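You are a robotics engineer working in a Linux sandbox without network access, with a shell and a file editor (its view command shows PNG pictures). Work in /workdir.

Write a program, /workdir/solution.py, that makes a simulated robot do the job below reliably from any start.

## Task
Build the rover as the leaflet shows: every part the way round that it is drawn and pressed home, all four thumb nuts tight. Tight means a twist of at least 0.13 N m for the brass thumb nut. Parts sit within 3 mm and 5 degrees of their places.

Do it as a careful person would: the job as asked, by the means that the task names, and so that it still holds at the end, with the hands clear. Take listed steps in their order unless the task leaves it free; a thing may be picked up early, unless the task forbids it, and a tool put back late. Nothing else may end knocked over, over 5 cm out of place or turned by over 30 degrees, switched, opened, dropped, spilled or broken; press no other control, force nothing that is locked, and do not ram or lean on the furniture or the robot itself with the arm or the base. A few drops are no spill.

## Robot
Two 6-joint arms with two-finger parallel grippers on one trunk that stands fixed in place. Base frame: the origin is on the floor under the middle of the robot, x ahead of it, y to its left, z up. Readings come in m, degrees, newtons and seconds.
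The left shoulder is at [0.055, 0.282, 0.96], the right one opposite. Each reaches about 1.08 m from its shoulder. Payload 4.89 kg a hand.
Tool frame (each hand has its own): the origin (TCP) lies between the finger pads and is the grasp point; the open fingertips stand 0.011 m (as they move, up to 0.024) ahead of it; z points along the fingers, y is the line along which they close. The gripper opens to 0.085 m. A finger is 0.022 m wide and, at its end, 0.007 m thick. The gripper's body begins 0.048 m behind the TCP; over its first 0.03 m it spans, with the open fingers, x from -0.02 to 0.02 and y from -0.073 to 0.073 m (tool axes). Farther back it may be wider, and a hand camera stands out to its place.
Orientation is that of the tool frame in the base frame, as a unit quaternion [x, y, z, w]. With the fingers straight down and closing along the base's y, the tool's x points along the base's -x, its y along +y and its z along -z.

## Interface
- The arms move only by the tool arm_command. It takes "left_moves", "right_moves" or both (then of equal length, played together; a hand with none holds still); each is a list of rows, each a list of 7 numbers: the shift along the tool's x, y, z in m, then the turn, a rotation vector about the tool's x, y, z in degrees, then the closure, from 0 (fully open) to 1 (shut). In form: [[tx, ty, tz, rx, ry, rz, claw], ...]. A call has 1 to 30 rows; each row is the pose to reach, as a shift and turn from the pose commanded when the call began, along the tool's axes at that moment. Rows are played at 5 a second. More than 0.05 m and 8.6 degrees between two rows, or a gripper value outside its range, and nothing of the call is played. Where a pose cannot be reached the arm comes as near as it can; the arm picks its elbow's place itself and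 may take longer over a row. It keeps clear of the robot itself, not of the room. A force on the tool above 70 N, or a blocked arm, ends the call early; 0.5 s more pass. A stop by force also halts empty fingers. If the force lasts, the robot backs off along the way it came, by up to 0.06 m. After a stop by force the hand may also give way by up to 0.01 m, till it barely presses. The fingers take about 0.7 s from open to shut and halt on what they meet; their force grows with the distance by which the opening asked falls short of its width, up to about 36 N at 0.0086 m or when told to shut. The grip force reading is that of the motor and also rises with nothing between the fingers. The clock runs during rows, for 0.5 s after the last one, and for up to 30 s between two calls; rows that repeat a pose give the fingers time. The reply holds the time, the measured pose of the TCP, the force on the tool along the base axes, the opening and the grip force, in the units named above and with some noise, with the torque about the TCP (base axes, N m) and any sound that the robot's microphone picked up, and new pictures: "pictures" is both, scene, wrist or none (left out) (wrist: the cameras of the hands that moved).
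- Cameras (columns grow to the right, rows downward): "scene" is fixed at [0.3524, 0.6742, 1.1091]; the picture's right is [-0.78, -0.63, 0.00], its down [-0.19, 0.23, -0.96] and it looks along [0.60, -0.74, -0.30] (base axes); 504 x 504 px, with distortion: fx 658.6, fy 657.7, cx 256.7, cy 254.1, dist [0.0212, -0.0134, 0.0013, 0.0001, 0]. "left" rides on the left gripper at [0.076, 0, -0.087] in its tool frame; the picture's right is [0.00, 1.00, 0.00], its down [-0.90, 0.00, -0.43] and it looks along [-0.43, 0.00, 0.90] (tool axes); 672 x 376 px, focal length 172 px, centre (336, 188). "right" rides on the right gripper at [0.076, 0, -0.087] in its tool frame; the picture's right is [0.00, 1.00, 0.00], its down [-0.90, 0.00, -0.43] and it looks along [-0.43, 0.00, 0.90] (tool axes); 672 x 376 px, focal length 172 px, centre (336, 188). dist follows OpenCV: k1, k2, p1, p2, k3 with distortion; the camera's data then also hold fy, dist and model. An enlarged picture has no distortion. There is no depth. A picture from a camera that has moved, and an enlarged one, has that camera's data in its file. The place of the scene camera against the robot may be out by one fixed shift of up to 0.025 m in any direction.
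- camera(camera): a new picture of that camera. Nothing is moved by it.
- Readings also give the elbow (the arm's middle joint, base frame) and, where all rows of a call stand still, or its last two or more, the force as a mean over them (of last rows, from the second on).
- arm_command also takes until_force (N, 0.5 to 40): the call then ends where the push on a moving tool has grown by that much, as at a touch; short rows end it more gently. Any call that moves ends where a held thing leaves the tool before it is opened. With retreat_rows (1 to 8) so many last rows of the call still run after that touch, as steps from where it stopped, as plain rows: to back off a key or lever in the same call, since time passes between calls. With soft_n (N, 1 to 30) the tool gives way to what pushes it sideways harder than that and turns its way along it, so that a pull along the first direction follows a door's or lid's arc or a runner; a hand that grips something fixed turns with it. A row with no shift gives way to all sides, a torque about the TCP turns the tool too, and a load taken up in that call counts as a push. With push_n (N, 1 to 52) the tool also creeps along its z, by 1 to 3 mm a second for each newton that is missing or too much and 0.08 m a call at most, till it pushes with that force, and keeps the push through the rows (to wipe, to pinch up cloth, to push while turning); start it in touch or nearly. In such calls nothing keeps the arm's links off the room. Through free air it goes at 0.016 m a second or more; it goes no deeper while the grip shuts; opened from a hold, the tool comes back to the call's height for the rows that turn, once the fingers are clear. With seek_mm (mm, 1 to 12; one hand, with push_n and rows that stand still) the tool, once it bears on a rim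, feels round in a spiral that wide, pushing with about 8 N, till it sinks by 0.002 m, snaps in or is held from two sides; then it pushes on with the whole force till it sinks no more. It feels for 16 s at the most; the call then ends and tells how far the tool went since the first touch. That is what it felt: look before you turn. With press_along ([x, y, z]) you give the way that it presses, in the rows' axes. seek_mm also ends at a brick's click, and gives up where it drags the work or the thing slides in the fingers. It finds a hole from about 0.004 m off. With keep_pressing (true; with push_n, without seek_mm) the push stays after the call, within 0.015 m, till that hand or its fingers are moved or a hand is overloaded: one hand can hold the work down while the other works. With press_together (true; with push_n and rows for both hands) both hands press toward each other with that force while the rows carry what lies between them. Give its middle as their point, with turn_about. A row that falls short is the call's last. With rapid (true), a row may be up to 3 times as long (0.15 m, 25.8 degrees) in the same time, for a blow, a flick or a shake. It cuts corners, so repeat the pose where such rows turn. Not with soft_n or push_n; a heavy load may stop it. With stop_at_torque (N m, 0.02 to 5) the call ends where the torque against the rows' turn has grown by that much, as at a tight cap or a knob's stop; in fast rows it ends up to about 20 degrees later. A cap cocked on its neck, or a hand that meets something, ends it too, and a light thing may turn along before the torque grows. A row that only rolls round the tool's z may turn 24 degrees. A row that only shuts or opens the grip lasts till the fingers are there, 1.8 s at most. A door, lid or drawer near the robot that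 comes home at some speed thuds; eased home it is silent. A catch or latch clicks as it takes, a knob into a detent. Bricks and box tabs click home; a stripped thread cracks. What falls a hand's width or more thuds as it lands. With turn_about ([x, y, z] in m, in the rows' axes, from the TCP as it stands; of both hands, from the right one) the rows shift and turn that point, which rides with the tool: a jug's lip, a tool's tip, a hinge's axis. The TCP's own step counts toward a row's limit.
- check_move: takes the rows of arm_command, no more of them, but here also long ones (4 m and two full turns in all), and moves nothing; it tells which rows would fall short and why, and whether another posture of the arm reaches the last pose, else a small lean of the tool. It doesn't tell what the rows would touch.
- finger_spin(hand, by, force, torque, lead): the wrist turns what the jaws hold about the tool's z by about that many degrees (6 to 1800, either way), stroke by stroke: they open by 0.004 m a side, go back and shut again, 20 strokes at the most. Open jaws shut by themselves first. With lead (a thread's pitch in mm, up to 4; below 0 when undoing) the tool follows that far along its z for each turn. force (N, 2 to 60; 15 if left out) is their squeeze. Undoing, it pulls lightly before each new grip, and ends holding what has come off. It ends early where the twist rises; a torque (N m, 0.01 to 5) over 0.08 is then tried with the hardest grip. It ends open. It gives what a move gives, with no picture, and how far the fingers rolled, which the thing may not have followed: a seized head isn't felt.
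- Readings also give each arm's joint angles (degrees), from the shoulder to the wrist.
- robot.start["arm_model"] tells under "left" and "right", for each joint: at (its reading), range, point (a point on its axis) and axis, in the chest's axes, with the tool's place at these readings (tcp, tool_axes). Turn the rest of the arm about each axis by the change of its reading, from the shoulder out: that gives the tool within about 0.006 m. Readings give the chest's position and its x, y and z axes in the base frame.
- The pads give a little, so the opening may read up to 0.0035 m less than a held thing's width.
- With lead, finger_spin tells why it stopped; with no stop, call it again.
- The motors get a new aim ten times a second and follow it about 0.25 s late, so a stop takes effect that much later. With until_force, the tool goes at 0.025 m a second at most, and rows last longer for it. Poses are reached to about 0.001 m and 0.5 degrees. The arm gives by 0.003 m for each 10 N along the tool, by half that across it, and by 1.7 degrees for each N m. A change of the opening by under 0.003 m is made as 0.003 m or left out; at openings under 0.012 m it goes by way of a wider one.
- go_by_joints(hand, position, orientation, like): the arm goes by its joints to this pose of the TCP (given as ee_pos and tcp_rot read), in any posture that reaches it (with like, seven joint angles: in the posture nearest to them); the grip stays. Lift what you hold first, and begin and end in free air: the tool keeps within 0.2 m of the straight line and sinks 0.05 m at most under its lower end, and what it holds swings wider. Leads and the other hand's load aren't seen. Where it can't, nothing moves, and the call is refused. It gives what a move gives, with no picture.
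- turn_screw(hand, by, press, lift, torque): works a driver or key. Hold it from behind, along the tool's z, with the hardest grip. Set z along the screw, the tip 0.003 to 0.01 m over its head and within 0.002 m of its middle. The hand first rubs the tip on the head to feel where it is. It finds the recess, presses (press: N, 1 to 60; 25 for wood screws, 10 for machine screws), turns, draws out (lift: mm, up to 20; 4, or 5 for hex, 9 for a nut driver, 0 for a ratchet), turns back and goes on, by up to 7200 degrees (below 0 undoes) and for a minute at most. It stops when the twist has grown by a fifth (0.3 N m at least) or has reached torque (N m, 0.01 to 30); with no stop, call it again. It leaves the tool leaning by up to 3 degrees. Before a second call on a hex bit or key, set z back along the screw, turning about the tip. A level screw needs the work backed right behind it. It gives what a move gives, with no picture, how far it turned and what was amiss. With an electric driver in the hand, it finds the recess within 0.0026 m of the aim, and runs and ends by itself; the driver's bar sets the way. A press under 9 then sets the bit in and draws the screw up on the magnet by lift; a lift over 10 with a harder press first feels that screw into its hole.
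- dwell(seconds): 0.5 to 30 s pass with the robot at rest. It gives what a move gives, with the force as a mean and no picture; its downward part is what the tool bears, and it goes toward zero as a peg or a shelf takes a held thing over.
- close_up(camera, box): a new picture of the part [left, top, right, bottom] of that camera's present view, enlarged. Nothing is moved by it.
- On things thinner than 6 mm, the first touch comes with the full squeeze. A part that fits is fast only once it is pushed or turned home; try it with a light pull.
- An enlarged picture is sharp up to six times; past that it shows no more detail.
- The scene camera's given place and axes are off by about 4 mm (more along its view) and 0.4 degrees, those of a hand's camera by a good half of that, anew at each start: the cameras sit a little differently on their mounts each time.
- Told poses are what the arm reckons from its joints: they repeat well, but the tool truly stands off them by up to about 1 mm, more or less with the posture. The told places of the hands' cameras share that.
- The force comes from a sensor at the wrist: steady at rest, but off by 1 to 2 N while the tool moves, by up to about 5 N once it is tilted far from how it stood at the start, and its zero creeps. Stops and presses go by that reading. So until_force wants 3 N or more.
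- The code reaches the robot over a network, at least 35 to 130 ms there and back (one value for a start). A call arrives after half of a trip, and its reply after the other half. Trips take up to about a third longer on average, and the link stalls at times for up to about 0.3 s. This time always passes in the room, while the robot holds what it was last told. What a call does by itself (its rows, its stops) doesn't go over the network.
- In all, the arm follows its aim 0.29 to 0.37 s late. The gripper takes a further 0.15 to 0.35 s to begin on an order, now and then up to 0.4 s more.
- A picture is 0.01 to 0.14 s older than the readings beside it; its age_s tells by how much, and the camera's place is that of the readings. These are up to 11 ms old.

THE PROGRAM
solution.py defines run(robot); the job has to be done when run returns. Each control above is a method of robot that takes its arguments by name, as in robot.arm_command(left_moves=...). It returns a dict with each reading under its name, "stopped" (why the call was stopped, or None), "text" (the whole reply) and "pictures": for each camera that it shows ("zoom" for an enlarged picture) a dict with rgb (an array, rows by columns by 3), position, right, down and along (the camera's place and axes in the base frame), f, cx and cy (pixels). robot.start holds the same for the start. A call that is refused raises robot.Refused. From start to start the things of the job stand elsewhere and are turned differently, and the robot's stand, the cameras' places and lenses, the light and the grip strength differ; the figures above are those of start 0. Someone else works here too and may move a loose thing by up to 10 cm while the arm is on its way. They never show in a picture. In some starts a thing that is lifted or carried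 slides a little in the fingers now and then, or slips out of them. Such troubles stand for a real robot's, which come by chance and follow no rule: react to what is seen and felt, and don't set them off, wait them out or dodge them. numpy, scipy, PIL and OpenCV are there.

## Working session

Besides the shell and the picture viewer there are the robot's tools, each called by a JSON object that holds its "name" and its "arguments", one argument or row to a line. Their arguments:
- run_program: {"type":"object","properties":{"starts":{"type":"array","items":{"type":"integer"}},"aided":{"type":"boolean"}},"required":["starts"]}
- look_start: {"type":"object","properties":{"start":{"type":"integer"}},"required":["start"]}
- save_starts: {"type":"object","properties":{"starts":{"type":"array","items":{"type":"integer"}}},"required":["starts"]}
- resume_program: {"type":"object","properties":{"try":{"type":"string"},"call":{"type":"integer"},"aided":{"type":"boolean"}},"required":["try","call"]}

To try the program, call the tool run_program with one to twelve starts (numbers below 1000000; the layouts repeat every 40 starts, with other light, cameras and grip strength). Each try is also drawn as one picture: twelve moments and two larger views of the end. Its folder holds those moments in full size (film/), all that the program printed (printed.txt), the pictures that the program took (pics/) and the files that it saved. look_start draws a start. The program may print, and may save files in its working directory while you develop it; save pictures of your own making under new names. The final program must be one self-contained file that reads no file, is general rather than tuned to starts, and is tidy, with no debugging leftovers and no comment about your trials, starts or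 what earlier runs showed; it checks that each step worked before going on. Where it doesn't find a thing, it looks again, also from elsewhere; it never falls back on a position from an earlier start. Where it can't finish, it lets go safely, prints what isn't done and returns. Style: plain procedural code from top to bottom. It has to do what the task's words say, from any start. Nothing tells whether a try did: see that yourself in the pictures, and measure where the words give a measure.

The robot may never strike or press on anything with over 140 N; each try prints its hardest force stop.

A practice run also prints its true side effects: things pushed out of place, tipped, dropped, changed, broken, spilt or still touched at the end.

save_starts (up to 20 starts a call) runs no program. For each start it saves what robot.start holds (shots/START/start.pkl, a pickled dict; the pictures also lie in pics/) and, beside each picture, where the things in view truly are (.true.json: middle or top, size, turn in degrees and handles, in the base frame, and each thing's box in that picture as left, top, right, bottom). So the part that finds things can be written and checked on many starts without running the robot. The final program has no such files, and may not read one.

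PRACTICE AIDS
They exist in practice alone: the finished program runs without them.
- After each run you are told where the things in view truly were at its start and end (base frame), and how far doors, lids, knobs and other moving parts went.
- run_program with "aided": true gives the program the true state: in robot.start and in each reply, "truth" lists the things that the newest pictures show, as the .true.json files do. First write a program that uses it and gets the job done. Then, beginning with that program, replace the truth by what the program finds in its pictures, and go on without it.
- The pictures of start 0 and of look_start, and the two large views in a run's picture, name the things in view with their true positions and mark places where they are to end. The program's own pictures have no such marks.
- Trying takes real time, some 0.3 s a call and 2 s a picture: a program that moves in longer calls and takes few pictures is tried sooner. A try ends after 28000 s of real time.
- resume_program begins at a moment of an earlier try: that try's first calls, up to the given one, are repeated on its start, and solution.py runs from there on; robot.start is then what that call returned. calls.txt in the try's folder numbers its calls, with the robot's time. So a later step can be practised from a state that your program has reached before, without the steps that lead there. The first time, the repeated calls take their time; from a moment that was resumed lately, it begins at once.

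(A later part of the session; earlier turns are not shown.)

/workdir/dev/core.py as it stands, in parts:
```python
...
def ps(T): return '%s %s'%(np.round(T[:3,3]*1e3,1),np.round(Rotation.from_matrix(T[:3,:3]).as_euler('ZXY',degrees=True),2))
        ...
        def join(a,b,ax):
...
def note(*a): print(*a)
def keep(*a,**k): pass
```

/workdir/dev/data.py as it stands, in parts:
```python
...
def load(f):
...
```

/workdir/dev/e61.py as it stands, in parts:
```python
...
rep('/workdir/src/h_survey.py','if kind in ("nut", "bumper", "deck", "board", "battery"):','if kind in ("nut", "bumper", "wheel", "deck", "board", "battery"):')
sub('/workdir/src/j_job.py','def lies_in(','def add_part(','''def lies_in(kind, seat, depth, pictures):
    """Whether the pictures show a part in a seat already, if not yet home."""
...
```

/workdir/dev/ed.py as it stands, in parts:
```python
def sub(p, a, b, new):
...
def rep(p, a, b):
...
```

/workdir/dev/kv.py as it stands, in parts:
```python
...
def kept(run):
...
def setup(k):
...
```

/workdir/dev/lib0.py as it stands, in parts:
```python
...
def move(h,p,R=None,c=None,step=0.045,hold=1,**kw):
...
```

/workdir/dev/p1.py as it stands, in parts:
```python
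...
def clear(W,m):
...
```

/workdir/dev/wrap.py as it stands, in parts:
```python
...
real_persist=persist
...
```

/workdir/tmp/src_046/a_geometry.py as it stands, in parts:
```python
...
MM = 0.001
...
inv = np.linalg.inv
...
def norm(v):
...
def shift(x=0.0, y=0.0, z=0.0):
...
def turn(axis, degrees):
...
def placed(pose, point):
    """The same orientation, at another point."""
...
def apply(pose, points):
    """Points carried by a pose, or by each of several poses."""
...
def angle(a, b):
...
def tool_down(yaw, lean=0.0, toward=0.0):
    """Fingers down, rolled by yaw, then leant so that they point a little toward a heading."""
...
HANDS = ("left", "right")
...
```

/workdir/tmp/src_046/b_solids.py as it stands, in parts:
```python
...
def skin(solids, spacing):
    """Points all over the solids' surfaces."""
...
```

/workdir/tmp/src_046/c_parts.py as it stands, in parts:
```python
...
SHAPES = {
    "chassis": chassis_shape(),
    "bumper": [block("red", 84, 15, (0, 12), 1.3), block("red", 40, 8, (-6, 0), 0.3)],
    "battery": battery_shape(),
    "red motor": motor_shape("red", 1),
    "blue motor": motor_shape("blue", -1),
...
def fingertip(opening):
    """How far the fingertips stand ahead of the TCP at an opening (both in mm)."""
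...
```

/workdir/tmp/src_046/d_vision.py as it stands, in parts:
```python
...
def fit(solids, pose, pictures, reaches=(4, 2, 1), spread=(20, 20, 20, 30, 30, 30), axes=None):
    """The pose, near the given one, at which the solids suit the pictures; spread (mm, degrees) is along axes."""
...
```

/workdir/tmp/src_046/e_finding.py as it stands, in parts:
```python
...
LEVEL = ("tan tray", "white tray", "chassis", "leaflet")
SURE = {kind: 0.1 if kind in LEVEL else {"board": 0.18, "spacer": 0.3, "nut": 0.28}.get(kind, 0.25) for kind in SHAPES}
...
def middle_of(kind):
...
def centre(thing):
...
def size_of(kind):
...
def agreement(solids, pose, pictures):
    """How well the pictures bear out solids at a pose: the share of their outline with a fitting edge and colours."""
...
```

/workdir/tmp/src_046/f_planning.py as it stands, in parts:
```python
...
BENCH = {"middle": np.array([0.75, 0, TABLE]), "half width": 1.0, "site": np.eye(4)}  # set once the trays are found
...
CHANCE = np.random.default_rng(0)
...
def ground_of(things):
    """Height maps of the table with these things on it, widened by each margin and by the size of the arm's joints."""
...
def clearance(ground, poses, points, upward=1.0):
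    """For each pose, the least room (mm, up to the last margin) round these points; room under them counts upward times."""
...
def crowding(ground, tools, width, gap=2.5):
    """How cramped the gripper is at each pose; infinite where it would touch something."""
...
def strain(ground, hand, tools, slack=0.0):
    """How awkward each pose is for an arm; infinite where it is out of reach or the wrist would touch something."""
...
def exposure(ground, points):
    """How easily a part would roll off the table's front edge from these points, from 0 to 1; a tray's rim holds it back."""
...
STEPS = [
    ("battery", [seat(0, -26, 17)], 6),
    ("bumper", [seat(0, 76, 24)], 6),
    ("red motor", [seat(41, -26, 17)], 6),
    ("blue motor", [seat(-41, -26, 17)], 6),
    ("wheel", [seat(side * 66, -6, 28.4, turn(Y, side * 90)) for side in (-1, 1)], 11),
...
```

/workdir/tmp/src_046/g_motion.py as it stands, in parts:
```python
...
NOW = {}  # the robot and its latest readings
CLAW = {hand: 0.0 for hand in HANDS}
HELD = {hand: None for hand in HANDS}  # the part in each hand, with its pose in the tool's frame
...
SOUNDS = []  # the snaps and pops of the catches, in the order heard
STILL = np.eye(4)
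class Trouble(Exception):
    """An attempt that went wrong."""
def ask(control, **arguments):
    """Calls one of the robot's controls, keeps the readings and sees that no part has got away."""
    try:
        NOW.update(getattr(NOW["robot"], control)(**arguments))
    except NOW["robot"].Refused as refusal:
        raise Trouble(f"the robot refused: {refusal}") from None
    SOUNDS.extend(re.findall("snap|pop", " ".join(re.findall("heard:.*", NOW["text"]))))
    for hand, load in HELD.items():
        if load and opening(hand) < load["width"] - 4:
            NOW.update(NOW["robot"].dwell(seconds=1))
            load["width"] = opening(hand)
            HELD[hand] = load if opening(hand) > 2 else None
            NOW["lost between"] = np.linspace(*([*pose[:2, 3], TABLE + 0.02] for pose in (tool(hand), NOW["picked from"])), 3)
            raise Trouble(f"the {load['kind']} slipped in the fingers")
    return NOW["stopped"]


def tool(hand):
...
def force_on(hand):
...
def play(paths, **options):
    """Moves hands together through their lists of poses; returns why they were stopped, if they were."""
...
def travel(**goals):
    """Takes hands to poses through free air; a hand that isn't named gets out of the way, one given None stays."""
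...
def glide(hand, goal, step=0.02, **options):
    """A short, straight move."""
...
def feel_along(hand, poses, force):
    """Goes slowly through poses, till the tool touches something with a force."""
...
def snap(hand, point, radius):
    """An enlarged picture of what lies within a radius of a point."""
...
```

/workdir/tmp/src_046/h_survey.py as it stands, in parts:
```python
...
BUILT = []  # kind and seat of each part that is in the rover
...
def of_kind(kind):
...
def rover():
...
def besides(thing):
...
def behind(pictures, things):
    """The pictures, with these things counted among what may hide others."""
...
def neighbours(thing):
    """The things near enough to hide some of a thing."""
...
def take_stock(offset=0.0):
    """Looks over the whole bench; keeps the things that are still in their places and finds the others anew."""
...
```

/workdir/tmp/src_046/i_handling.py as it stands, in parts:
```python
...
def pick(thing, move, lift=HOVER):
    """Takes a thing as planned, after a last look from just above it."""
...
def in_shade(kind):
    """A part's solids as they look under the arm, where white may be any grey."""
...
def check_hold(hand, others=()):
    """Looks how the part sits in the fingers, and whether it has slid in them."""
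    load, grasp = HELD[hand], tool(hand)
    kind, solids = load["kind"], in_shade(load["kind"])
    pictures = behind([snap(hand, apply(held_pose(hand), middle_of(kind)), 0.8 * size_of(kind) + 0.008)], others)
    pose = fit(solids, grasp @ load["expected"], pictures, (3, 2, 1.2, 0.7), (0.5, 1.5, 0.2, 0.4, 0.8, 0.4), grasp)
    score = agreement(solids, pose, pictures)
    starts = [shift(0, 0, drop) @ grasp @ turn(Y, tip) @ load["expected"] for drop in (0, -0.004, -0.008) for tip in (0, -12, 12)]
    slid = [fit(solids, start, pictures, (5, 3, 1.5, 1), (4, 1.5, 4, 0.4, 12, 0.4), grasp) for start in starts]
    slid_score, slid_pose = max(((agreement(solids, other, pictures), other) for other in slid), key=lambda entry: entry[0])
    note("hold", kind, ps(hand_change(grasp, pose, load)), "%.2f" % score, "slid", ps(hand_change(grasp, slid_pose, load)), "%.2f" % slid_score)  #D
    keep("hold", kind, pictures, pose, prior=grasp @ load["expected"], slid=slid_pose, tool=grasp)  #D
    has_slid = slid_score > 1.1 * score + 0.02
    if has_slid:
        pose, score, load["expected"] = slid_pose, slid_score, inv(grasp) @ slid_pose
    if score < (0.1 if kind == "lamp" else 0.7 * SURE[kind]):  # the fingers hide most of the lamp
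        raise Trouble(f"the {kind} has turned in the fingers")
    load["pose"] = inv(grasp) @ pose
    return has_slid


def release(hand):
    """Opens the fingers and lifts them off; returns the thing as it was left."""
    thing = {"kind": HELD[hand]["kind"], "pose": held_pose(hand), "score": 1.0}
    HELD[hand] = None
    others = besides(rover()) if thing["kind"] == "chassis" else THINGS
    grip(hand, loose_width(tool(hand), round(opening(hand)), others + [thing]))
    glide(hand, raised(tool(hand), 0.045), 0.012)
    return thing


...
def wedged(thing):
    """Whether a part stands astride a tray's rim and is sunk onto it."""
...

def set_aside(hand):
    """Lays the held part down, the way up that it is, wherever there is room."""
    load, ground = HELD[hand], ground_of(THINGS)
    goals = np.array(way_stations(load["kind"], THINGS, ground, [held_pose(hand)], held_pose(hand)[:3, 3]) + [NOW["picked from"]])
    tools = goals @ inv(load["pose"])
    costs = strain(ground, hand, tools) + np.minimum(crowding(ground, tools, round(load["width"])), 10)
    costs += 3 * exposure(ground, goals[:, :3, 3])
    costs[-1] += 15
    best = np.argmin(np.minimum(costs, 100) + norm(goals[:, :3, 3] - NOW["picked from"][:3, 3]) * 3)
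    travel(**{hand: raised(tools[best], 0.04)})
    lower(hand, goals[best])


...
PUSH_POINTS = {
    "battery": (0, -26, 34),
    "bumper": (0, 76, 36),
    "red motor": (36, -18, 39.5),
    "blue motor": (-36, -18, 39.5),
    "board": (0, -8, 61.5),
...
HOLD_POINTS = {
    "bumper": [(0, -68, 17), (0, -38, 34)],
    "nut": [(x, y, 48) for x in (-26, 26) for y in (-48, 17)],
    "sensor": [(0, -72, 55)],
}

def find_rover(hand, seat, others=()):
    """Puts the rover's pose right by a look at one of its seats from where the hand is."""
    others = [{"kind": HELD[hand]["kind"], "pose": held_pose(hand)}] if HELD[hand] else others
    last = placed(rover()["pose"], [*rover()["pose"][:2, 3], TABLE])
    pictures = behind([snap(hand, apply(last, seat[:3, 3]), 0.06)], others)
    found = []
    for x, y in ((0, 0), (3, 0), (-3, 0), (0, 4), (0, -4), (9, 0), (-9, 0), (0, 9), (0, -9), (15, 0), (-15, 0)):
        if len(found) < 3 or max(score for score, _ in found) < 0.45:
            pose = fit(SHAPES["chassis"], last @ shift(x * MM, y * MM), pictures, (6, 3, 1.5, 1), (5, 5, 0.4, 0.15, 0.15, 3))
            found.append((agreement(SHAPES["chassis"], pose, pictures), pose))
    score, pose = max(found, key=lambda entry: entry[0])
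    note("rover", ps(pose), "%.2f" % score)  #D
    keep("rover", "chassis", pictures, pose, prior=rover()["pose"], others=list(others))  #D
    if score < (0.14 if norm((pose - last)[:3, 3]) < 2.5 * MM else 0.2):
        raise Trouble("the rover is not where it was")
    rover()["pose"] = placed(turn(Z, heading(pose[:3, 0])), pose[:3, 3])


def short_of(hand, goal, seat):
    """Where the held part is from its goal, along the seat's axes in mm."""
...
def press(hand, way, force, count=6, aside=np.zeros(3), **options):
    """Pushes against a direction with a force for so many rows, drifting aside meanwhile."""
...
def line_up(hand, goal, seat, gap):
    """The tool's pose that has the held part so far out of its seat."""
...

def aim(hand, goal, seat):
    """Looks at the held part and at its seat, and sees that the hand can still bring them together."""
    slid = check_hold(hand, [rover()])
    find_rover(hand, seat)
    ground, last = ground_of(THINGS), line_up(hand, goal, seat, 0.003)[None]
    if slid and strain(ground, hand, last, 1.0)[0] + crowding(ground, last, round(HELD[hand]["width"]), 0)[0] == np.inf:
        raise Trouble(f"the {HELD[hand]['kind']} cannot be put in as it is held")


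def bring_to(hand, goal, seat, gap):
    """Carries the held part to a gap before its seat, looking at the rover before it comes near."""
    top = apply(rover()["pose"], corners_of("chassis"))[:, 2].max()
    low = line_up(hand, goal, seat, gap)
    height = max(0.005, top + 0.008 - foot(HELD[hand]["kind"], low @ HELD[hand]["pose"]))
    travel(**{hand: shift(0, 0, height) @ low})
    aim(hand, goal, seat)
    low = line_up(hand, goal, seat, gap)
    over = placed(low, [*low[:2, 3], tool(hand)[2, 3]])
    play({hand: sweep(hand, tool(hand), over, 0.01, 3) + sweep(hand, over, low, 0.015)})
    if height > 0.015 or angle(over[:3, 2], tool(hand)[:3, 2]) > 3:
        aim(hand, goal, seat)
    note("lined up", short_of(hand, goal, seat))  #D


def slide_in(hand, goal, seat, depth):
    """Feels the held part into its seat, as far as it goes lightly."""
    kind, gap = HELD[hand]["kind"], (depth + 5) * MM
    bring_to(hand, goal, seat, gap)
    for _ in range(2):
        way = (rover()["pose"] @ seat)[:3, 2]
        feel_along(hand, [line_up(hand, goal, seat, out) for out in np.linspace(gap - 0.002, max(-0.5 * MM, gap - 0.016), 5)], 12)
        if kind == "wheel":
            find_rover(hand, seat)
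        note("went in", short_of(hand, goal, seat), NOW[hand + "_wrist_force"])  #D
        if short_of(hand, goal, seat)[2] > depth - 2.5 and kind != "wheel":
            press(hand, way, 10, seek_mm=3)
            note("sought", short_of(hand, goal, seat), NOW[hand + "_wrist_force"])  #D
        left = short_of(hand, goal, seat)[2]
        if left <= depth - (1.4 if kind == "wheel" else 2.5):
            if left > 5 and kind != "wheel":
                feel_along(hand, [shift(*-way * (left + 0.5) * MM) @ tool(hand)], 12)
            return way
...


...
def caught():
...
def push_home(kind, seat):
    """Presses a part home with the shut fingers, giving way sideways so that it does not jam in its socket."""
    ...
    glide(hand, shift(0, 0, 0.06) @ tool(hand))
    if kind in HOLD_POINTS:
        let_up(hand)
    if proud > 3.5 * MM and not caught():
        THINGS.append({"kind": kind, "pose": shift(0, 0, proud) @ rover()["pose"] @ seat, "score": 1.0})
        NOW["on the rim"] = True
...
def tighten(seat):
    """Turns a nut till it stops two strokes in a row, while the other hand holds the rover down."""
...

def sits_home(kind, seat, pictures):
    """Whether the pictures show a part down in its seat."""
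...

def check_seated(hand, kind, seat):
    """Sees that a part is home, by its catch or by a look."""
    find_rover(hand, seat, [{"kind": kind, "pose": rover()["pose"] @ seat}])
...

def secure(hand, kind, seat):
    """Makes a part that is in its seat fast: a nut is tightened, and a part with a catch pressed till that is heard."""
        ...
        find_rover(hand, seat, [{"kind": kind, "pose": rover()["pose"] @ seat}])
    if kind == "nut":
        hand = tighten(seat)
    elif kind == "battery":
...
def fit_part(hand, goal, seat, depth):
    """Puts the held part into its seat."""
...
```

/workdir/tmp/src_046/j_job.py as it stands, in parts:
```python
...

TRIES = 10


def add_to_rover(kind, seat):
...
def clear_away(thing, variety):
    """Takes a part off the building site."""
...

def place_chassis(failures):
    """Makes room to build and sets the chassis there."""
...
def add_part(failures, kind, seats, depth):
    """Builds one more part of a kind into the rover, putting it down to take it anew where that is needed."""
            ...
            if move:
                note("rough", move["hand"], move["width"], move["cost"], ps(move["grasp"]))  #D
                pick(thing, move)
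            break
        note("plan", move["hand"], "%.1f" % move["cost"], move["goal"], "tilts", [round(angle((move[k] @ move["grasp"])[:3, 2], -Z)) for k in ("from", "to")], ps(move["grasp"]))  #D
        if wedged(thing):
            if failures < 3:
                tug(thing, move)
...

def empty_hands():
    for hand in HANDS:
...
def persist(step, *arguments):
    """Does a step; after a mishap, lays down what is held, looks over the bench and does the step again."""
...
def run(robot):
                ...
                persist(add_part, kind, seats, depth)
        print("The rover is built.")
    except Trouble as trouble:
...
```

```bash
cd /workdir && grep -h -A1 "seated" runs/04[146]*/log.txt | grep -B1 "MARK lamp" | grep -o "\] 0\.[0-9]*" | sort | head -5 | tr '\n' ' '; cd dev && cat > e62.py <<'EOF'
from ed import *
H='/workdir/src/i_handling.py'
rep(H,'''    starts = [shift(0, 0, drop) @ grasp @ turn(Y, tip) @ load["expected"] for drop in (0, -0.004, -0.008) for tip in (0, -12, 12)]
    slid = [fit(solids, start, pictures, (5, 3, 1.5, 1), (4, 1.5, 4, 0.4, 12, 0.4), grasp) for start in starts]
''','''    sway = 3 if kind == "lamp" else 12
    starts = [grasp @ shift(0, 0, out * MM) @ turn(Y, tip) @ load["expected"] for out in (0, 4, 8) for tip in (0, -sway, sway)]
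    slid = [fit(solids, start, pictures, (5, 3, 1.5, 1), (0.3, 1.5, 4, 0.4, sway, 0.4), grasp) for start in starts]
''')
rep(H,'''    has_slid = slid_score > 1.1 * score + 0.02
''','''    has_slid = slid_score > max(1.1 * score + 0.02, 0.9 * SURE[kind])
''')
rep(H,'''def find_rover(hand, seat, others=()):''','''def find_rover(hand, seat, others=(), least=0.14):''')
rep(H,'''    if score < (0.14 if norm''','''    if score < (least if norm''')
rep(H,'''def aim(hand, goal, seat):
    """Looks at the held part and at its seat, and sees that the hand can still bring them together."""
    slid = check_hold(hand, [rover()])
    find_rover(hand, seat)
''','''def aim(hand, goal, seat, close=True):
    """Looks at the held part and at its seat, and sees that the hand can still bring them together."""
    slid = check_hold(hand, [rover()])
    find_rover(hand, seat, least=0.07 if close else 0.14)  # from close by, the fingers hide much of the rover
''')
rep(H,'''    travel(**{hand: shift(0, 0, height) @ low})
    aim(hand, goal, seat)
''','''    travel(**{hand: shift(0, 0, height) @ low})
    aim(hand, goal, seat, close=False)
''')
rep(H,'''        if kind == "wheel":
            find_rover(hand, seat)
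        note("went in"''','''        if kind == "wheel":
            find_rover(hand, seat)
        elif kind == "bumper" and short_of(hand, goal, seat)[2] > 1.7:
            note("wiggle", short_of(hand, goal, seat), NOW[hand + "_wrist_force"])  #D
            wiggle(hand, goal, seat)
        note("went in"''')
rep(H,'''def slide_in(''','''def wiggle(hand, goal, seat):
    """Draws the held part to and fro along its seat, so that an end which is caught on the rim drops in."""
    along, down = (rover()["pose"] @ seat)[:3, 0], line_up(hand, goal, seat, -0.5 * MM)
    asides = (0, 2, 4, 4, 4, 2, 0, -2, -4, -4, -4, -2, 0, 0)
    play({hand: [shift(*aside * MM * along) @ down for aside in asides]}, until_force=15)


def slide_in(''')
sub(H,'def sits_home(','def secure(','''def seated(kind, seat, pictures):
    """How well the pictures bear out a part in its seat, and how far (mm) it stands proud of it."""
    solids, home, pictures = in_shade(kind), rover()["pose"] @ seat, behind(pictures, [rover()])
    pose = fit(solids, home, pictures, (3, 1.5, 1), (0.4, 0.4, 3, 2, 2, 0.5), home)
    note("seated", ps(inv(home) @ pose), "%.2f" % agreement(solids, pose, pictures), SOUNDS)  #D
    keep("seated", kind, pictures, pose, prior=home)  #D
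    return agreement(solids, pose, pictures), (inv(home) @ pose)[2, 3] / MM


def sits_home(kind, seat, pictures):
    score, proud = seated(kind, seat, pictures)
    return score > 0.75 * SURE[kind] and proud < 2.5


def look_at_seat(hand, kind, seat):
    find_rover(hand, seat, [{"kind": kind, "pose": rover()["pose"] @ seat}])
    return [snap(hand, apply(rover()["pose"] @ seat, middle_of(kind)), size_of(kind))]


''')
rep(H,'''    if kind in HOLD_POINTS:
        find_rover(hand, seat, [{"kind": kind, "pose": rover()["pose"] @ seat}])
    if kind == "nut":
        hand = tighten(seat)''','''    if kind == "nut":
        hand = tighten(seat)''')
rep(H,'''    check_seated(hand, kind, seat)
''','''    if not sits_home(kind, seat, look_at_seat(hand, kind, seat)) and not caught():
        raise Trouble(f"the {kind} is not home")
''')
rep(H,'''    release(hand)
    secure(hand, kind, seat)''','''    release(hand)
    if kind in ("nut", *PUSH_POINTS) and not caught() and seated(kind, seat, look_at_seat(hand, kind, seat))[0] < 0.08:
        raise Trouble(f"the {kind} did not stay in its seat")
    secure(hand, kind, seat)''')
G='/workdir/src/g_motion.py'
rep(G,'''    SOUNDS.extend(re.findall("snap|pop", " ".join(re.findall("heard:.*", NOW["text"]))))
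''','''    heard = re.findall("snap|pop", " ".join(re.findall("heard:.*", NOW["text"])))
    SOUNDS.extend(heard)
    NOW["catches shut"] = NOW.get("catches shut", 0) + heard.count("snap") - heard.count("pop")
''')
J='/workdir/src/j_job.py'
rep(J,'''TRIES = 10
''','''TRIES = 10
CATCHES = 8  # on the bumper, the motors, the wheels, the board, the sensor and the lamp
''')
rep(J,'''def empty_hands():''','''def check_catches(failures):
    """Presses the parts on top home again, if fewer catches have been heard to take and hold than there are."""
    for kind, seat in BUILT:
        if kind in ("board", "lamp") and NOW["catches shut"] < CATCHES:
            SOUNDS.clear()
            push_home(kind, seat)
    if NOW["catches shut"] < CATCHES:
        print("Not every catch was heard to take and hold.")


def empty_hands():''')
rep(J,'''        print("The rover is built.")''','''        persist(check_catches)
        print("The rover is built.")''')
rep(J,'''                note("rough", move["hand"], move["width"], move["cost"], ps(move["grasp"]))  #D
                pick(thing, move)
            break
''','''                note("rough", move["hand"], move["width"], move["cost"], ps(move["grasp"]))  #D
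                pick(thing, move)
            else:
                make_room(thing, failures)
            break
''')
rep(J,'''def place_chassis(''','''def make_room(thing, failures):
    """Frees a part that no grasp can get at: takes the nearest loose thing away, or by turns drags the part aside."""
    surface = apply(thing["pose"], skin(SHAPES[thing["kind"]], 4 * MM))
    gaps = [(norm(surface - centre(other)).min() - size_of(other["kind"]) / 2, other) for other in neighbours(thing)]
    near = [(gap, other) for gap, other in gaps if gap < 0.025 and other["kind"] not in LEVEL and not wedged(other)]
    if near and failures % 2:
        clear_away(min(near, key=lambda entry: entry[0])[1], failures)
    else:
        drag(thing)


def place_chassis(''')
rep(H,'''def set_aside(''','''def drag(thing):
    """Draws a part toward more room, with the shut fingers pressed on its top."""
    ground, surface = ground_of(besides(thing)), apply(thing["pose"], skin(SHAPES[thing["kind"]], 2 * MM))
    top = surface[surface[:, 2] > surface[:, 2].max() - MM].mean(0)
    leans = [tool_down(yaw, lean, toward) for yaw in range(0, 360, 30) for lean in (0, 15, 30) for toward in range(0, 360, 60)]
    tools = np.array([placed(lean, top) @ shift(0, 0, -fingertip(0) * MM) for lean in leans])
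    moves = []
    for way in (turn(Z, yaw)[:3, 0] for yaw in range(0, 360, 15)):
        steps = np.array([shift(*far * way + 2 * MM * Z) for far in (0.01, 0.02, 0.035, 0.05)])
        room = clearance(ground, steps, surface, 20.0)
        cost = 20 * np.sum(room < 0) - room.sum() / 8 + 6 * exposure(ground, apply(steps[-1], top[None]))[0]
        cost += angle(tools[:, :3, 2], -Z) / 10 + sum(crowding(ground, step @ tools, 0, 0) for step in (STILL, *steps[1::2]))
        for hand in HANDS:
            costs = cost + strain(ground, hand, tools) + strain(ground, hand, steps[-1] @ tools) + CHANCE.random()
            moves.append((costs.min(), hand, tools[costs.argmin()], way))
    cost, hand, pose, way = min(moves, key=lambda move: move[0])
    note("drag", cost, hand, ps(pose), way)  #D
    if cost < np.inf:
        CLAW[hand] = 1.0
        travel(**{hand: shift(0, 0, 0.04) @ pose})
        feel_along(hand, [shift(0, 0, height) @ pose for height in (0.012, -0.004)], 4)
        press(hand, Z, 6, 20, 0.05 * way)
        glide(hand, shift(0, 0, 0.05) @ tool(hand))
        thing["pose"] = shift(*0.05 * way) @ thing["pose"]


def set_aside(''')
EOF
python e62.py && cd .. && ls runs/046_start112/state_* runs/046_start92/state_1* runs/044_start62/state_1* && cat > dev/x11.py <<'EOF'
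def experiment():
    def step(f,*a):
        if not f: take_stock()
        return add_part(f+2,*a)
    real_persist(step,*STEPS[1])
    travel()
EOF
python dev/build.py dev runs/046_start112/state_182.pkl dev/x11.py && cd dev && cat > t64.py <<'EOF'
from off import *
import core,time
k=[k for k in kept('046_start112/') if k['call']==219][0]; setup(k)
s=pickle.load(open('/workdir/runs/046_start112/state_182.pkl','rb')); BENCH.update(s['bench']); NOW['leaflet']=ground_of(of_kind('leaflet'))
th=of_kind('bumper')[0]; th['pose']=k['pose']
G=drag.__globals__
class Stop(Exception): pass
def stop(**k): raise Stop
G['travel']=stop; G['note']=print
G['clear_away']=lambda t,f: print('clear',t['kind'])
t=time.time()
for f in (1,2):
    try: make_room(th,f)
    except Stop: pass
print(time.time()-t)
EOF
python t64.py
```

```text
] 0.14 ] 0.15 ] 0.16 ] 0.17 ] 0.17 runs/044_start62/state_111.pkl
runs/044_start62/state_129.pkl
runs/044_start62/state_153.pkl
runs/044_start62/state_177.pkl
runs/046_start112/state_104.pkl
runs/046_start112/state_128.pkl
runs/046_start112/state_182.pkl
runs/046_start112/state_219.pkl
runs/046_start112/state_256.pkl
runs/046_start112/state_293.pkl
runs/046_start112/state_341.pkl
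runs/046_start112/state_378.pkl
runs/046_start112/state_415.pkl
runs/046_start112/state_44.pkl
runs/046_start112/state_452.pkl
runs/046_start112/state_489.pkl
runs/046_start112/state_533.pkl
runs/046_start112/state_74.pkl
runs/046_start112/state_85.pkl
runs/046_start92/state_112.pkl
runs/046_start92/state_136.pkl
runs/046_start92/state_172.pkl
runs/046_start92/state_195.pkl
clear sensor
drag 2.9242218052959705 right [776.4 -68.1 781.2] [ -0.   0. 180.] [0.97 0.26 0.  ]
0.41202688217163086
```

{"name": "resume_program", "arguments": {
  "try": "046_start112",
  "call": 182
}}

```text
start 112: the program ran to its end; ended at 506 s after 131 calls; force stops 0; side effects: none; picture: runs/047_start112/film.png
truly, at the start (base frame, m): rover chassis middle [0.868, 0.041, 0.767], turned -24.0 degrees; orange nine volt battery middle [0.735, 0.323, 0.753], turned 76.0 degrees; white spacer middle [0.944, 0.19, 0.759], turned 70.0 degrees; white spacer middle [1.005, 0.266, 0.746], turned 90.0 degrees; white spacer middle [0.697, 0.409, 0.754], turned 82.0 degrees; white spacer middle [0.811, 0.338, 0.759], turned 153.0 degrees; teal deck middle [0.907, 0.298, 0.764], turned 0.0 degrees; red-ended gear motor middle [0.757, 0.212, 0.756], turned -90.0 degrees; rover wheel middle [0.757, 0.268, 0.773], turned -92.0 degrees; blue-ended gear motor middle [0.728, 0.003, 0.751], turned -100.0 degrees; rover wheel middle [0.757, -0.208, 0.773], turned -88.0 degrees; red bumper middle [0.867, -0.148, 0.752], turned 163.0 degrees; brass thumb nut middle [0.722, -0.162, 0.75], turned 70.0 degrees; brass thumb nut middle [0.704, -0.073, 0.745], turned 138.0 degrees; brass thumb nut middle [0.862, -0.281, 0.75], turned -40.0 degrees; brass thumb nut middle [0.955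, -0.314, 0.75], turned 51.0 degrees
truly, at the end (base frame, m): rover chassis middle [0.777, 0.046, 0.767], turned 0.0 degrees; orange nine volt battery middle [0.777, 0.071, 0.765], turned -1.0 degrees; white spacer middle [0.944, 0.19, 0.759], turned 70.0 degrees; white spacer middle [1.005, 0.266, 0.746], turned 90.0 degrees; white spacer middle [0.697, 0.409, 0.754], turned 82.0 degrees; white spacer middle [0.811, 0.338, 0.759], turned 153.0 degrees; teal deck middle [0.907, 0.298, 0.764], turned 0.0 degrees; red-ended gear motor middle [0.757, 0.212, 0.756], turned -90.0 degrees; rover wheel middle [0.757, 0.268, 0.773], turned -89.0 degrees; blue-ended gear motor middle [0.845, -0.411, 0.751], turned -90.0 degrees; rover wheel middle [0.757, -0.208, 0.773], turned -88.0 degrees; red bumper middle [0.776, -0.03, 0.767], turned 179.0 degrees; brass thumb nut middle [0.722, -0.162, 0.75], turned 70.0 degrees; brass thumb nut middle [0.704, -0.073, 0.745], turned 138.0 degrees; brass thumb nut middle [0.862, -0.281, 0.75], turned -40.0 degrees; brass thumb nut middle [0.955, -0.314, 0.75], turned 51.0 degrees
Mishap: the bumper cannot be brought to its seat from where it lay
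```

```bash
cd /workdir; grep -v "stock\| > .*until_force': [68]" runs/047_start112/log.txt | cut -c1-180 | grep -v "hold \|pick \|gripped\| rover \[" | head -50; cat > dev/x12.py <<'EOF'
def experiment(hand,goal,seat,depth):
    try:
        fit_part(hand,goal@shift(OFF*MM),seat,depth); note('fitted at once')
    except Trouble as t: note('TROUBLE',t)
OFF=0
EOF
python dev/build.py dev runs/046_start112/state_128.pkl dev/x12.py
```

```text
 356 c214 examine spacer [944.1 189.2 763.9] [11.  -1.  -0.5] -> [944.4 189.3 760.2] [-14.8   0.    0. ] [0.4 0.4 0.4]
 362 c218 in seat? bumper [ 4.1 -0.2  6. ] [-0.6  9.2 -9.3] 0.19
 370 c223 relief [0.48 0.53]
 370 c223 examine bumper [776.3 -66.4 753.5] [-173.7    3.3 -179.1] -> [776.1 -67.9 752. ] [-173.6    1.7  180. ] [0.62 0.62]
 370 c223 drag 1.8037005197141753 right [776.1 -67.9 781.4] [ -0.   0. 180.] [0.97 0.26 0.  ]
 382 c225   >  {'right_moves': 10, 'until_force': 4} F[-0.8, -0.3, 0.2] T[0.05, -0.1, -0.01] o0.0 stopped in row 10
 387 c226   >  {'right_moves': 20, 'push_n': 6} F[-3.5, -0.2, 7.1] T[0.02, -0.08, -0.01] o0.0 
 388 c227 TROUBLE the bumper cannot be brought to its seat from where it lay
 388 c227 === MARK trouble cpu 22 real 572
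 409 c258 examine spacer [811.9 337.  759.2] [-2.8  0.6 -3.4] -> [811.6 337.5 759.5] [-28.  -0.   0.] [0.39 0.4  0.39]
 415 c262 in seat? bumper [-1.8  0.5 -5.3] [ 6.1  6.9 24.6] 0.11
 423 c267 relief [0.35 0.5 ]
 423 c267 examine bumper [824.9 -53.6 753.9] [-173.2   -2.9  178.8] -> [824.7 -55.5 751.3] [-173.8   -0.   180. ] [0.6 0.6]
 423 c267 plan left 23.2 None tilts [30, 60] [-20.    0.  -16.4] [ -0.   0. -30.]
 446 c276 put down [-0.5 -0.1 -0.7] [-0.  0.  0.]
 458 c283 examine bumper [914.5 -47.9 781.3] [ 89.9  -0.1 -89.7] -> [913.4 -46.9 782.1] [ 94.3  -0.5 -90.2] [0.62]
 458 c283 plan right 6.9 1 tilts [60, 30] [-37.2   0.   25.4] [ -0.   0. 150.]
 468 c288 === MARK held cpu 41 real 706
 474 c294 lined up [ 0.04  0.14 10.87]
 476 c295   >  {'right_moves': 5, 'until_force': 12} F[-0.7, 0.0, 1.6] T[-0.01, -0.15, -0.03] o14.8 
 476 c295 went in [ 0.04 -0.22  0.96] [-0.7, 0.0, 1.6]
 476 c295 pressed [ 0.04 -0.22  0.96] [-0.7, 0.0, 1.6]
 479 c299 seated [-0.2  0.   0.9] [-0.2  0.2 -0.2] 0.81 []
 479 c299 steadying left room 70 tilt 32 [ 3.14 25.04]
 487 c302   >  {'left_moves': 5, 'until_force': 5} F[0.2, -0.6, 0.2] T[0.01, -0.08, -0.04] o0.0 stopped in row 5
 489 c303   >  {'left_moves': 6, 'push_n': 24, 'keep_pressing': True} F[-7.3, -0.1, 22.7] T[-0.08, -0.05, -0.05] o0.0 
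 489 c303 holding [-0.2  0.5  5.3] [-0.1 -0.5 -0.3]
 489 c303 easiest right 0.9166666666666666 2.750536964455434
 497 c307   >  {'right_moves': 10, 'push_n': 42} F[-11.1, -4.9, 41.4] T[-0.15, 0.15, 0.01] o0.0 heard: snap
 497 c307 pushed [ 0.9 -0.4  0.7] [-0.  -0.1 -0.3] [-10.1  -5.3  42.3] [-5.2 -0.1 23.7]
 497 c307 pushed [ 0.9 -0.4  0.7] [-0.  -0.1 -0.3] [-10.1  -5.3  42.3] [-5.2 -0.1 23.7]
 497 c307 pushed [ 0.9 -0.4  0.7] [-0.  -0.1 -0.3] [-10.1  -5.3  42.3] [-5.2 -0.1 23.7]
 503 c312 seated [-0.2 -0.1 -0.9] [-0.1 -2.4  0.5] 0.76 ['snap']
 506 c313 END cpu 44 real 776
```

{"name": "resume_program", "arguments": {
  "try": "046_start112",
  "call": 128
}}

```text
start 112: the program ran to its end; ended at 265 s after 26 calls; force stops 0; side effects: none; picture: runs/048_start112/film.png
truly, at the start (base frame, m): rover chassis middle [0.868, 0.041, 0.767], turned -24.0 degrees; orange nine volt battery middle [0.735, 0.323, 0.753], turned 76.0 degrees; white spacer middle [0.944, 0.19, 0.759], turned 70.0 degrees; white spacer middle [1.005, 0.266, 0.746], turned 90.0 degrees; white spacer middle [0.697, 0.409, 0.754], turned 82.0 degrees; white spacer middle [0.811, 0.338, 0.759], turned 153.0 degrees; teal deck middle [0.907, 0.298, 0.764], turned 0.0 degrees; red-ended gear motor middle [0.757, 0.212, 0.756], turned -90.0 degrees; rover wheel middle [0.757, 0.268, 0.773], turned -92.0 degrees; blue-ended gear motor middle [0.728, 0.003, 0.751], turned -100.0 degrees; rover wheel middle [0.757, -0.208, 0.773], turned -88.0 degrees; red bumper middle [0.867, -0.148, 0.752], turned 163.0 degrees; brass thumb nut middle [0.722, -0.162, 0.75], turned 70.0 degrees; brass thumb nut middle [0.704, -0.073, 0.745], turned 138.0 degrees; brass thumb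 nut middle [0.862, -0.281, 0.75], turned -40.0 degrees; brass thumb nut middle [0.955, -0.314, 0.75], turned 51.0 degrees
truly, at the end (base frame, m): rover chassis middle [0.774, 0.053, 0.767], turned 0.0 degrees; orange nine volt battery middle [0.774, 0.078, 0.765], turned 0.0 degrees; white spacer middle [0.944, 0.19, 0.759], turned 70.0 degrees; white spacer middle [1.005, 0.266, 0.746], turned 90.0 degrees; white spacer middle [0.697, 0.409, 0.754], turned 82.0 degrees; white spacer middle [0.811, 0.338, 0.759], turned 153.0 degrees; teal deck middle [0.907, 0.298, 0.764], turned 0.0 degrees; red-ended gear motor middle [0.757, 0.212, 0.756], turned -90.0 degrees; rover wheel middle [0.757, 0.268, 0.773], turned -89.0 degrees; blue-ended gear motor middle [0.845, -0.411, 0.751], turned -90.0 degrees; rover wheel middle [0.757, -0.208, 0.773], turned -88.0 degrees; red bumper middle [0.774, -0.023, 0.767], turned -180.0 degrees; brass thumb nut middle [0.722, -0.162, 0.75], turned 70.0 degrees; brass thumb nut middle [0.704, -0.073, 0.745], turned 138.0 degrees; brass thumb nut middle [0.862, -0.281, 0.75], turned -40.0 degrees; brass thumb nut middle [0.955, -0.314, 0.75], turned 51.0 degrees
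```

```bash
cd /workdir && cut -c1-170 runs/048_start112/log.txt | head -22; cat > dev/x13.py <<'EOF'
def experiment(hand,goal,seat,depth):
    g=goal
    for off in (2.5,-2.5,0):
        goal=g@shift(off*MM); gap=(depth+5)*MM
        note('== OFF',off)
        bring_to(hand,goal,seat,gap) if off==2.5 else (glide(hand,line_up(hand,goal,seat,gap+0.003)),aim(hand,goal,seat),glide(hand,line_up(hand,goal,seat,gap)))
        feel_along(hand, [line_up(hand, goal, seat, out) for out in np.linspace(gap - 0.002, -0.5 * MM, 5)], 12)
        note('down',short_of(hand,g,seat),force_on(hand)); save=dict(HELD[hand]); check_hold(hand,[rover()]); HELD[hand].update(save)
        wiggle(hand,goal,seat)
        note('wiggled',short_of(hand,g,seat),force_on(hand)); check_hold(hand,[rover()]); find_rover(hand,seat); note('seen',short_of(hand,g,seat))
    release(hand); seated('bumper',seat,look_at_seat(hand,'bumper',seat))
EOF
python dev/build.py dev runs/046_start112/state_128.pkl dev/x13.py
```

```text
 226 c130 hold bumper [ 0.  -0.3  0. ] [-0.1  0.   0.2] 0.34 slid [-0.  -0.7  3.5] [ 0.3  0.2 -0.1] 0.78
 226 c131 rover [774.9  46.1 740. ] [-179.9   -0.1    0.1] 0.55
 228 c133 hold bumper [ 0.2 -0.   0. ] [-0.   0.1 -0.3] 0.74 slid [-0.1  0.   0.5] [ 0.1  0.1 -0.4] 0.74
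 228 c134 rover [774.8  46.  740.5] [-180.    -0.2    0.2] 0.48
 228 c134 lined up [-0.4   0.22 10.75]
 230 c135   >  {'right_moves': 5, 'until_force': 12} F[-1.1, -1.9, 4.7] T[0.04, -0.07, -0.01] o15.1 
 230 c135 wiggle [-0.2   0.56  3.2 ] [-1.1, -1.9, 4.7]
 234 c136   >  {'right_moves': 14, 'until_force': 15} F[0.9, 0.4, 2.3] T[0.01, -0.06, -0.02] o15.1 
 234 c136 went in [ 0.61 -0.47 -2.86] [0.9, 0.4, 2.3]
 234 c136 pressed [ 0.61 -0.47 -2.86] [0.9, 0.4, 2.3]
 237 c139 rover [774.   51.8 740.1] [-179.2   -0.1    0.1] 0.51
 237 c140 seated [0.1 0.1 1.8] [ 1.  -0.5 -3. ] 0.65 []
 237 c140 steadying left room 71 tilt 32 [ 3.05 25.  ]
 245 c143   >  {'left_moves': 5, 'until_force': 5} F[0.1, -0.7, 0.6] T[0.02, -0.1, -0.02] o0.0 stopped in row 5
 247 c144   >  {'left_moves': 6, 'push_n': 24, 'keep_pressing': True} F[-7.5, -0.8, 23.2] T[-0.03, -0.06, -0.05] o0.0 
 247 c144 holding [-0.5 -0.4  4.6] [-0.3 -0.3 -0.5]
 247 c144 easiest right 0.9166666666666666 2.7577466854925774
 250 c146 rover [774.6  52.1 740. ] [-179.3   -0.     0.1] 0.48
 253 c147   >  {'right_moves': 6, 'until_force': 8} F[-0.7, -0.6, 1.8] T[0.07, -0.04, 0.02] o0.0 stopped in row 6
 256 c148   >  {'right_moves': 10, 'push_n': 42} F[-7.8, -4.3, 42.3] T[-0.19, 0.58, 0.0] o0.0 
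 256 c148 pushed [ 1.4 -0.1  4.3] [-0.4 -0.3  0.5] [-7.3 -3.8 42.4] [-5.8 -0.8 24.2]
 258 c149   >  {'right_moves': 10, 'push_n': 44} F[7.3, 1.2, 42.2] T[-0.07, 0.04, 0.01] o0.0 heard: snap
```

{"name": "resume_program", "arguments": {
  "try": "046_start112",
  "call": 128
}}

```text
start 112: the program ran to its end; ended at 235 s after 11 calls; force stops 0; side effects: rv bumper is still touched; picture: runs/049_start112/film.png
truly, at the start (base frame, m): rover chassis middle [0.868, 0.041, 0.767], turned -24.0 degrees; orange nine volt battery middle [0.735, 0.323, 0.753], turned 76.0 degrees; white spacer middle [0.944, 0.19, 0.759], turned 70.0 degrees; white spacer middle [1.005, 0.266, 0.746], turned 90.0 degrees; white spacer middle [0.697, 0.409, 0.754], turned 82.0 degrees; white spacer middle [0.811, 0.338, 0.759], turned 153.0 degrees; teal deck middle [0.907, 0.298, 0.764], turned 0.0 degrees; red-ended gear motor middle [0.757, 0.212, 0.756], turned -90.0 degrees; rover wheel middle [0.757, 0.268, 0.773], turned -92.0 degrees; blue-ended gear motor middle [0.728, 0.003, 0.751], turned -100.0 degrees; rover wheel middle [0.757, -0.208, 0.773], turned -88.0 degrees; red bumper middle [0.867, -0.148, 0.752], turned 163.0 degrees; brass thumb nut middle [0.722, -0.162, 0.75], turned 70.0 degrees; brass thumb nut middle [0.704, -0.073, 0.745], turned 138.0 degrees; brass thumb nut middle [0.862, -0.281, 0.75], turned -40.0 degrees; brass thumb nut middle [0.955, -0.314, 0.75], turned 51.0 degrees
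truly, at the end (base frame, m): rover chassis middle [0.774, 0.045, 0.775], turned 1.0 degrees; orange nine volt battery middle [0.773, 0.07, 0.779], turned 1.0 degrees; white spacer middle [0.944, 0.19, 0.759], turned 70.0 degrees; white spacer middle [1.005, 0.266, 0.746], turned 90.0 degrees; white spacer middle [0.697, 0.409, 0.754], turned 82.0 degrees; white spacer middle [0.811, 0.338, 0.759], turned 153.0 degrees; teal deck middle [0.907, 0.298, 0.764], turned 0.0 degrees; red-ended gear motor middle [0.757, 0.212, 0.756], turned -90.0 degrees; rover wheel middle [0.757, 0.268, 0.773], turned -89.0 degrees; blue-ended gear motor middle [0.845, -0.411, 0.751], turned -90.0 degrees; rover wheel middle [0.757, -0.208, 0.773], turned -88.0 degrees; red bumper middle [0.769, -0.029, 0.767], turned 180.0 degrees; brass thumb nut middle [0.722, -0.162, 0.75], turned 70.0 degrees; brass thumb nut middle [0.704, -0.073, 0.745], turned 138.0 degrees; brass thumb nut middle [0.862, -0.281, 0.75], turned -40.0 degrees; brass thumb nut middle [0.955, -0.314, 0.75], turned 51.0 degrees
d,seat); note('seen',short_of(hand,g,seat))
                                                                                      ~~~~~~~~~~^^^^^^^^^^^
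  File "solution.py", line 1845, in find_rover
    raise Trouble("the rover is not where it was")
<run_path>.Trouble: the rover is not where it was
```

```bash
cd /workdir && cut -c1-170 runs/049_start112/log.txt | head -50
```

```text
 222 c128 == OFF 2.5
 226 c130 hold bumper [ 0.2 -0.2  0. ] [ 0.1  0.  -0.1] 0.34 slid [-0.  -0.7  3.5] [ 0.3  0.2 -0.1] 0.77
 226 c131 rover [774.9  46.  740.1] [-180.    -0.1    0.1] 0.53
 228 c133 hold bumper [0.2 0.  0. ] [ 0.   0.1 -0.2] 0.74 slid [-0.1  0.1  0.4] [ 0.2  0.1 -0.3] 0.75
 228 c134 rover [774.8  45.9 740.2] [179.9  -0.2   0.2] 0.49
 228 c134 lined up [-0.25  0.08 10.18]
 230 c135   >  {'right_moves': 5, 'until_force': 12} F[-1.5, -2.1, 5.0] T[-0.04, -0.05, -0.06] o15.1 
 230 c135 down [1.95 0.52 2.62] [-1.5 -2.1  5. ]
 230 c136 hold bumper [ 0.1 -0.   0. ] [ 0.   0.1 -0.1] 0.75 slid [-0.   0.   0.2] [ 0.   0.1 -0.2] 0.75
 234 c137   >  {'right_moves': 14, 'until_force': 15} F[1.0, -0.7, 2.5] T[0.03, -0.07, -0.01] o15.1 
 234 c137 wiggled [ 2.77 -0.96 -1.49] [ 1.  -0.7  2.5]
 234 c138 hold bumper [ 0.1 -0.   0. ] [-0.   0.1 -0.3] 0.74 slid [-0.  -0.   0.1] [ 0.   0.1 -0.4] 0.74
 234 c139 rover [761.5  44.8 740.1] [179.6   0.    0. ] 0.15
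 234 c139 Traceback (most recent call last):
  File "solution.py", line 2383, in run
    NOW.update(robot.start,robot=Spy(robot),leaflet=ground_of(of_kind('leaflet'))); experiment(**extra)
                                                                                    ~~~~~~~~~~^^^^^^^^^
  File "solution.py", line 2398, in experiment
    note('wiggled',short_of(hand,g,seat),force_on(hand)); check_hold(hand,[rover()]); find_rover(hand,seat); note('seen',short_of(hand,g,seat))
                                                                                      ~~~~~~~~~~^^^^^^^^^^^
  File "solution.py", line 1845, in find_rover
    raise Trouble("the rover is not where it was")
<run_path>.Trouble: the rover is not where it was

 234 c139 END cpu 4 real 28
```

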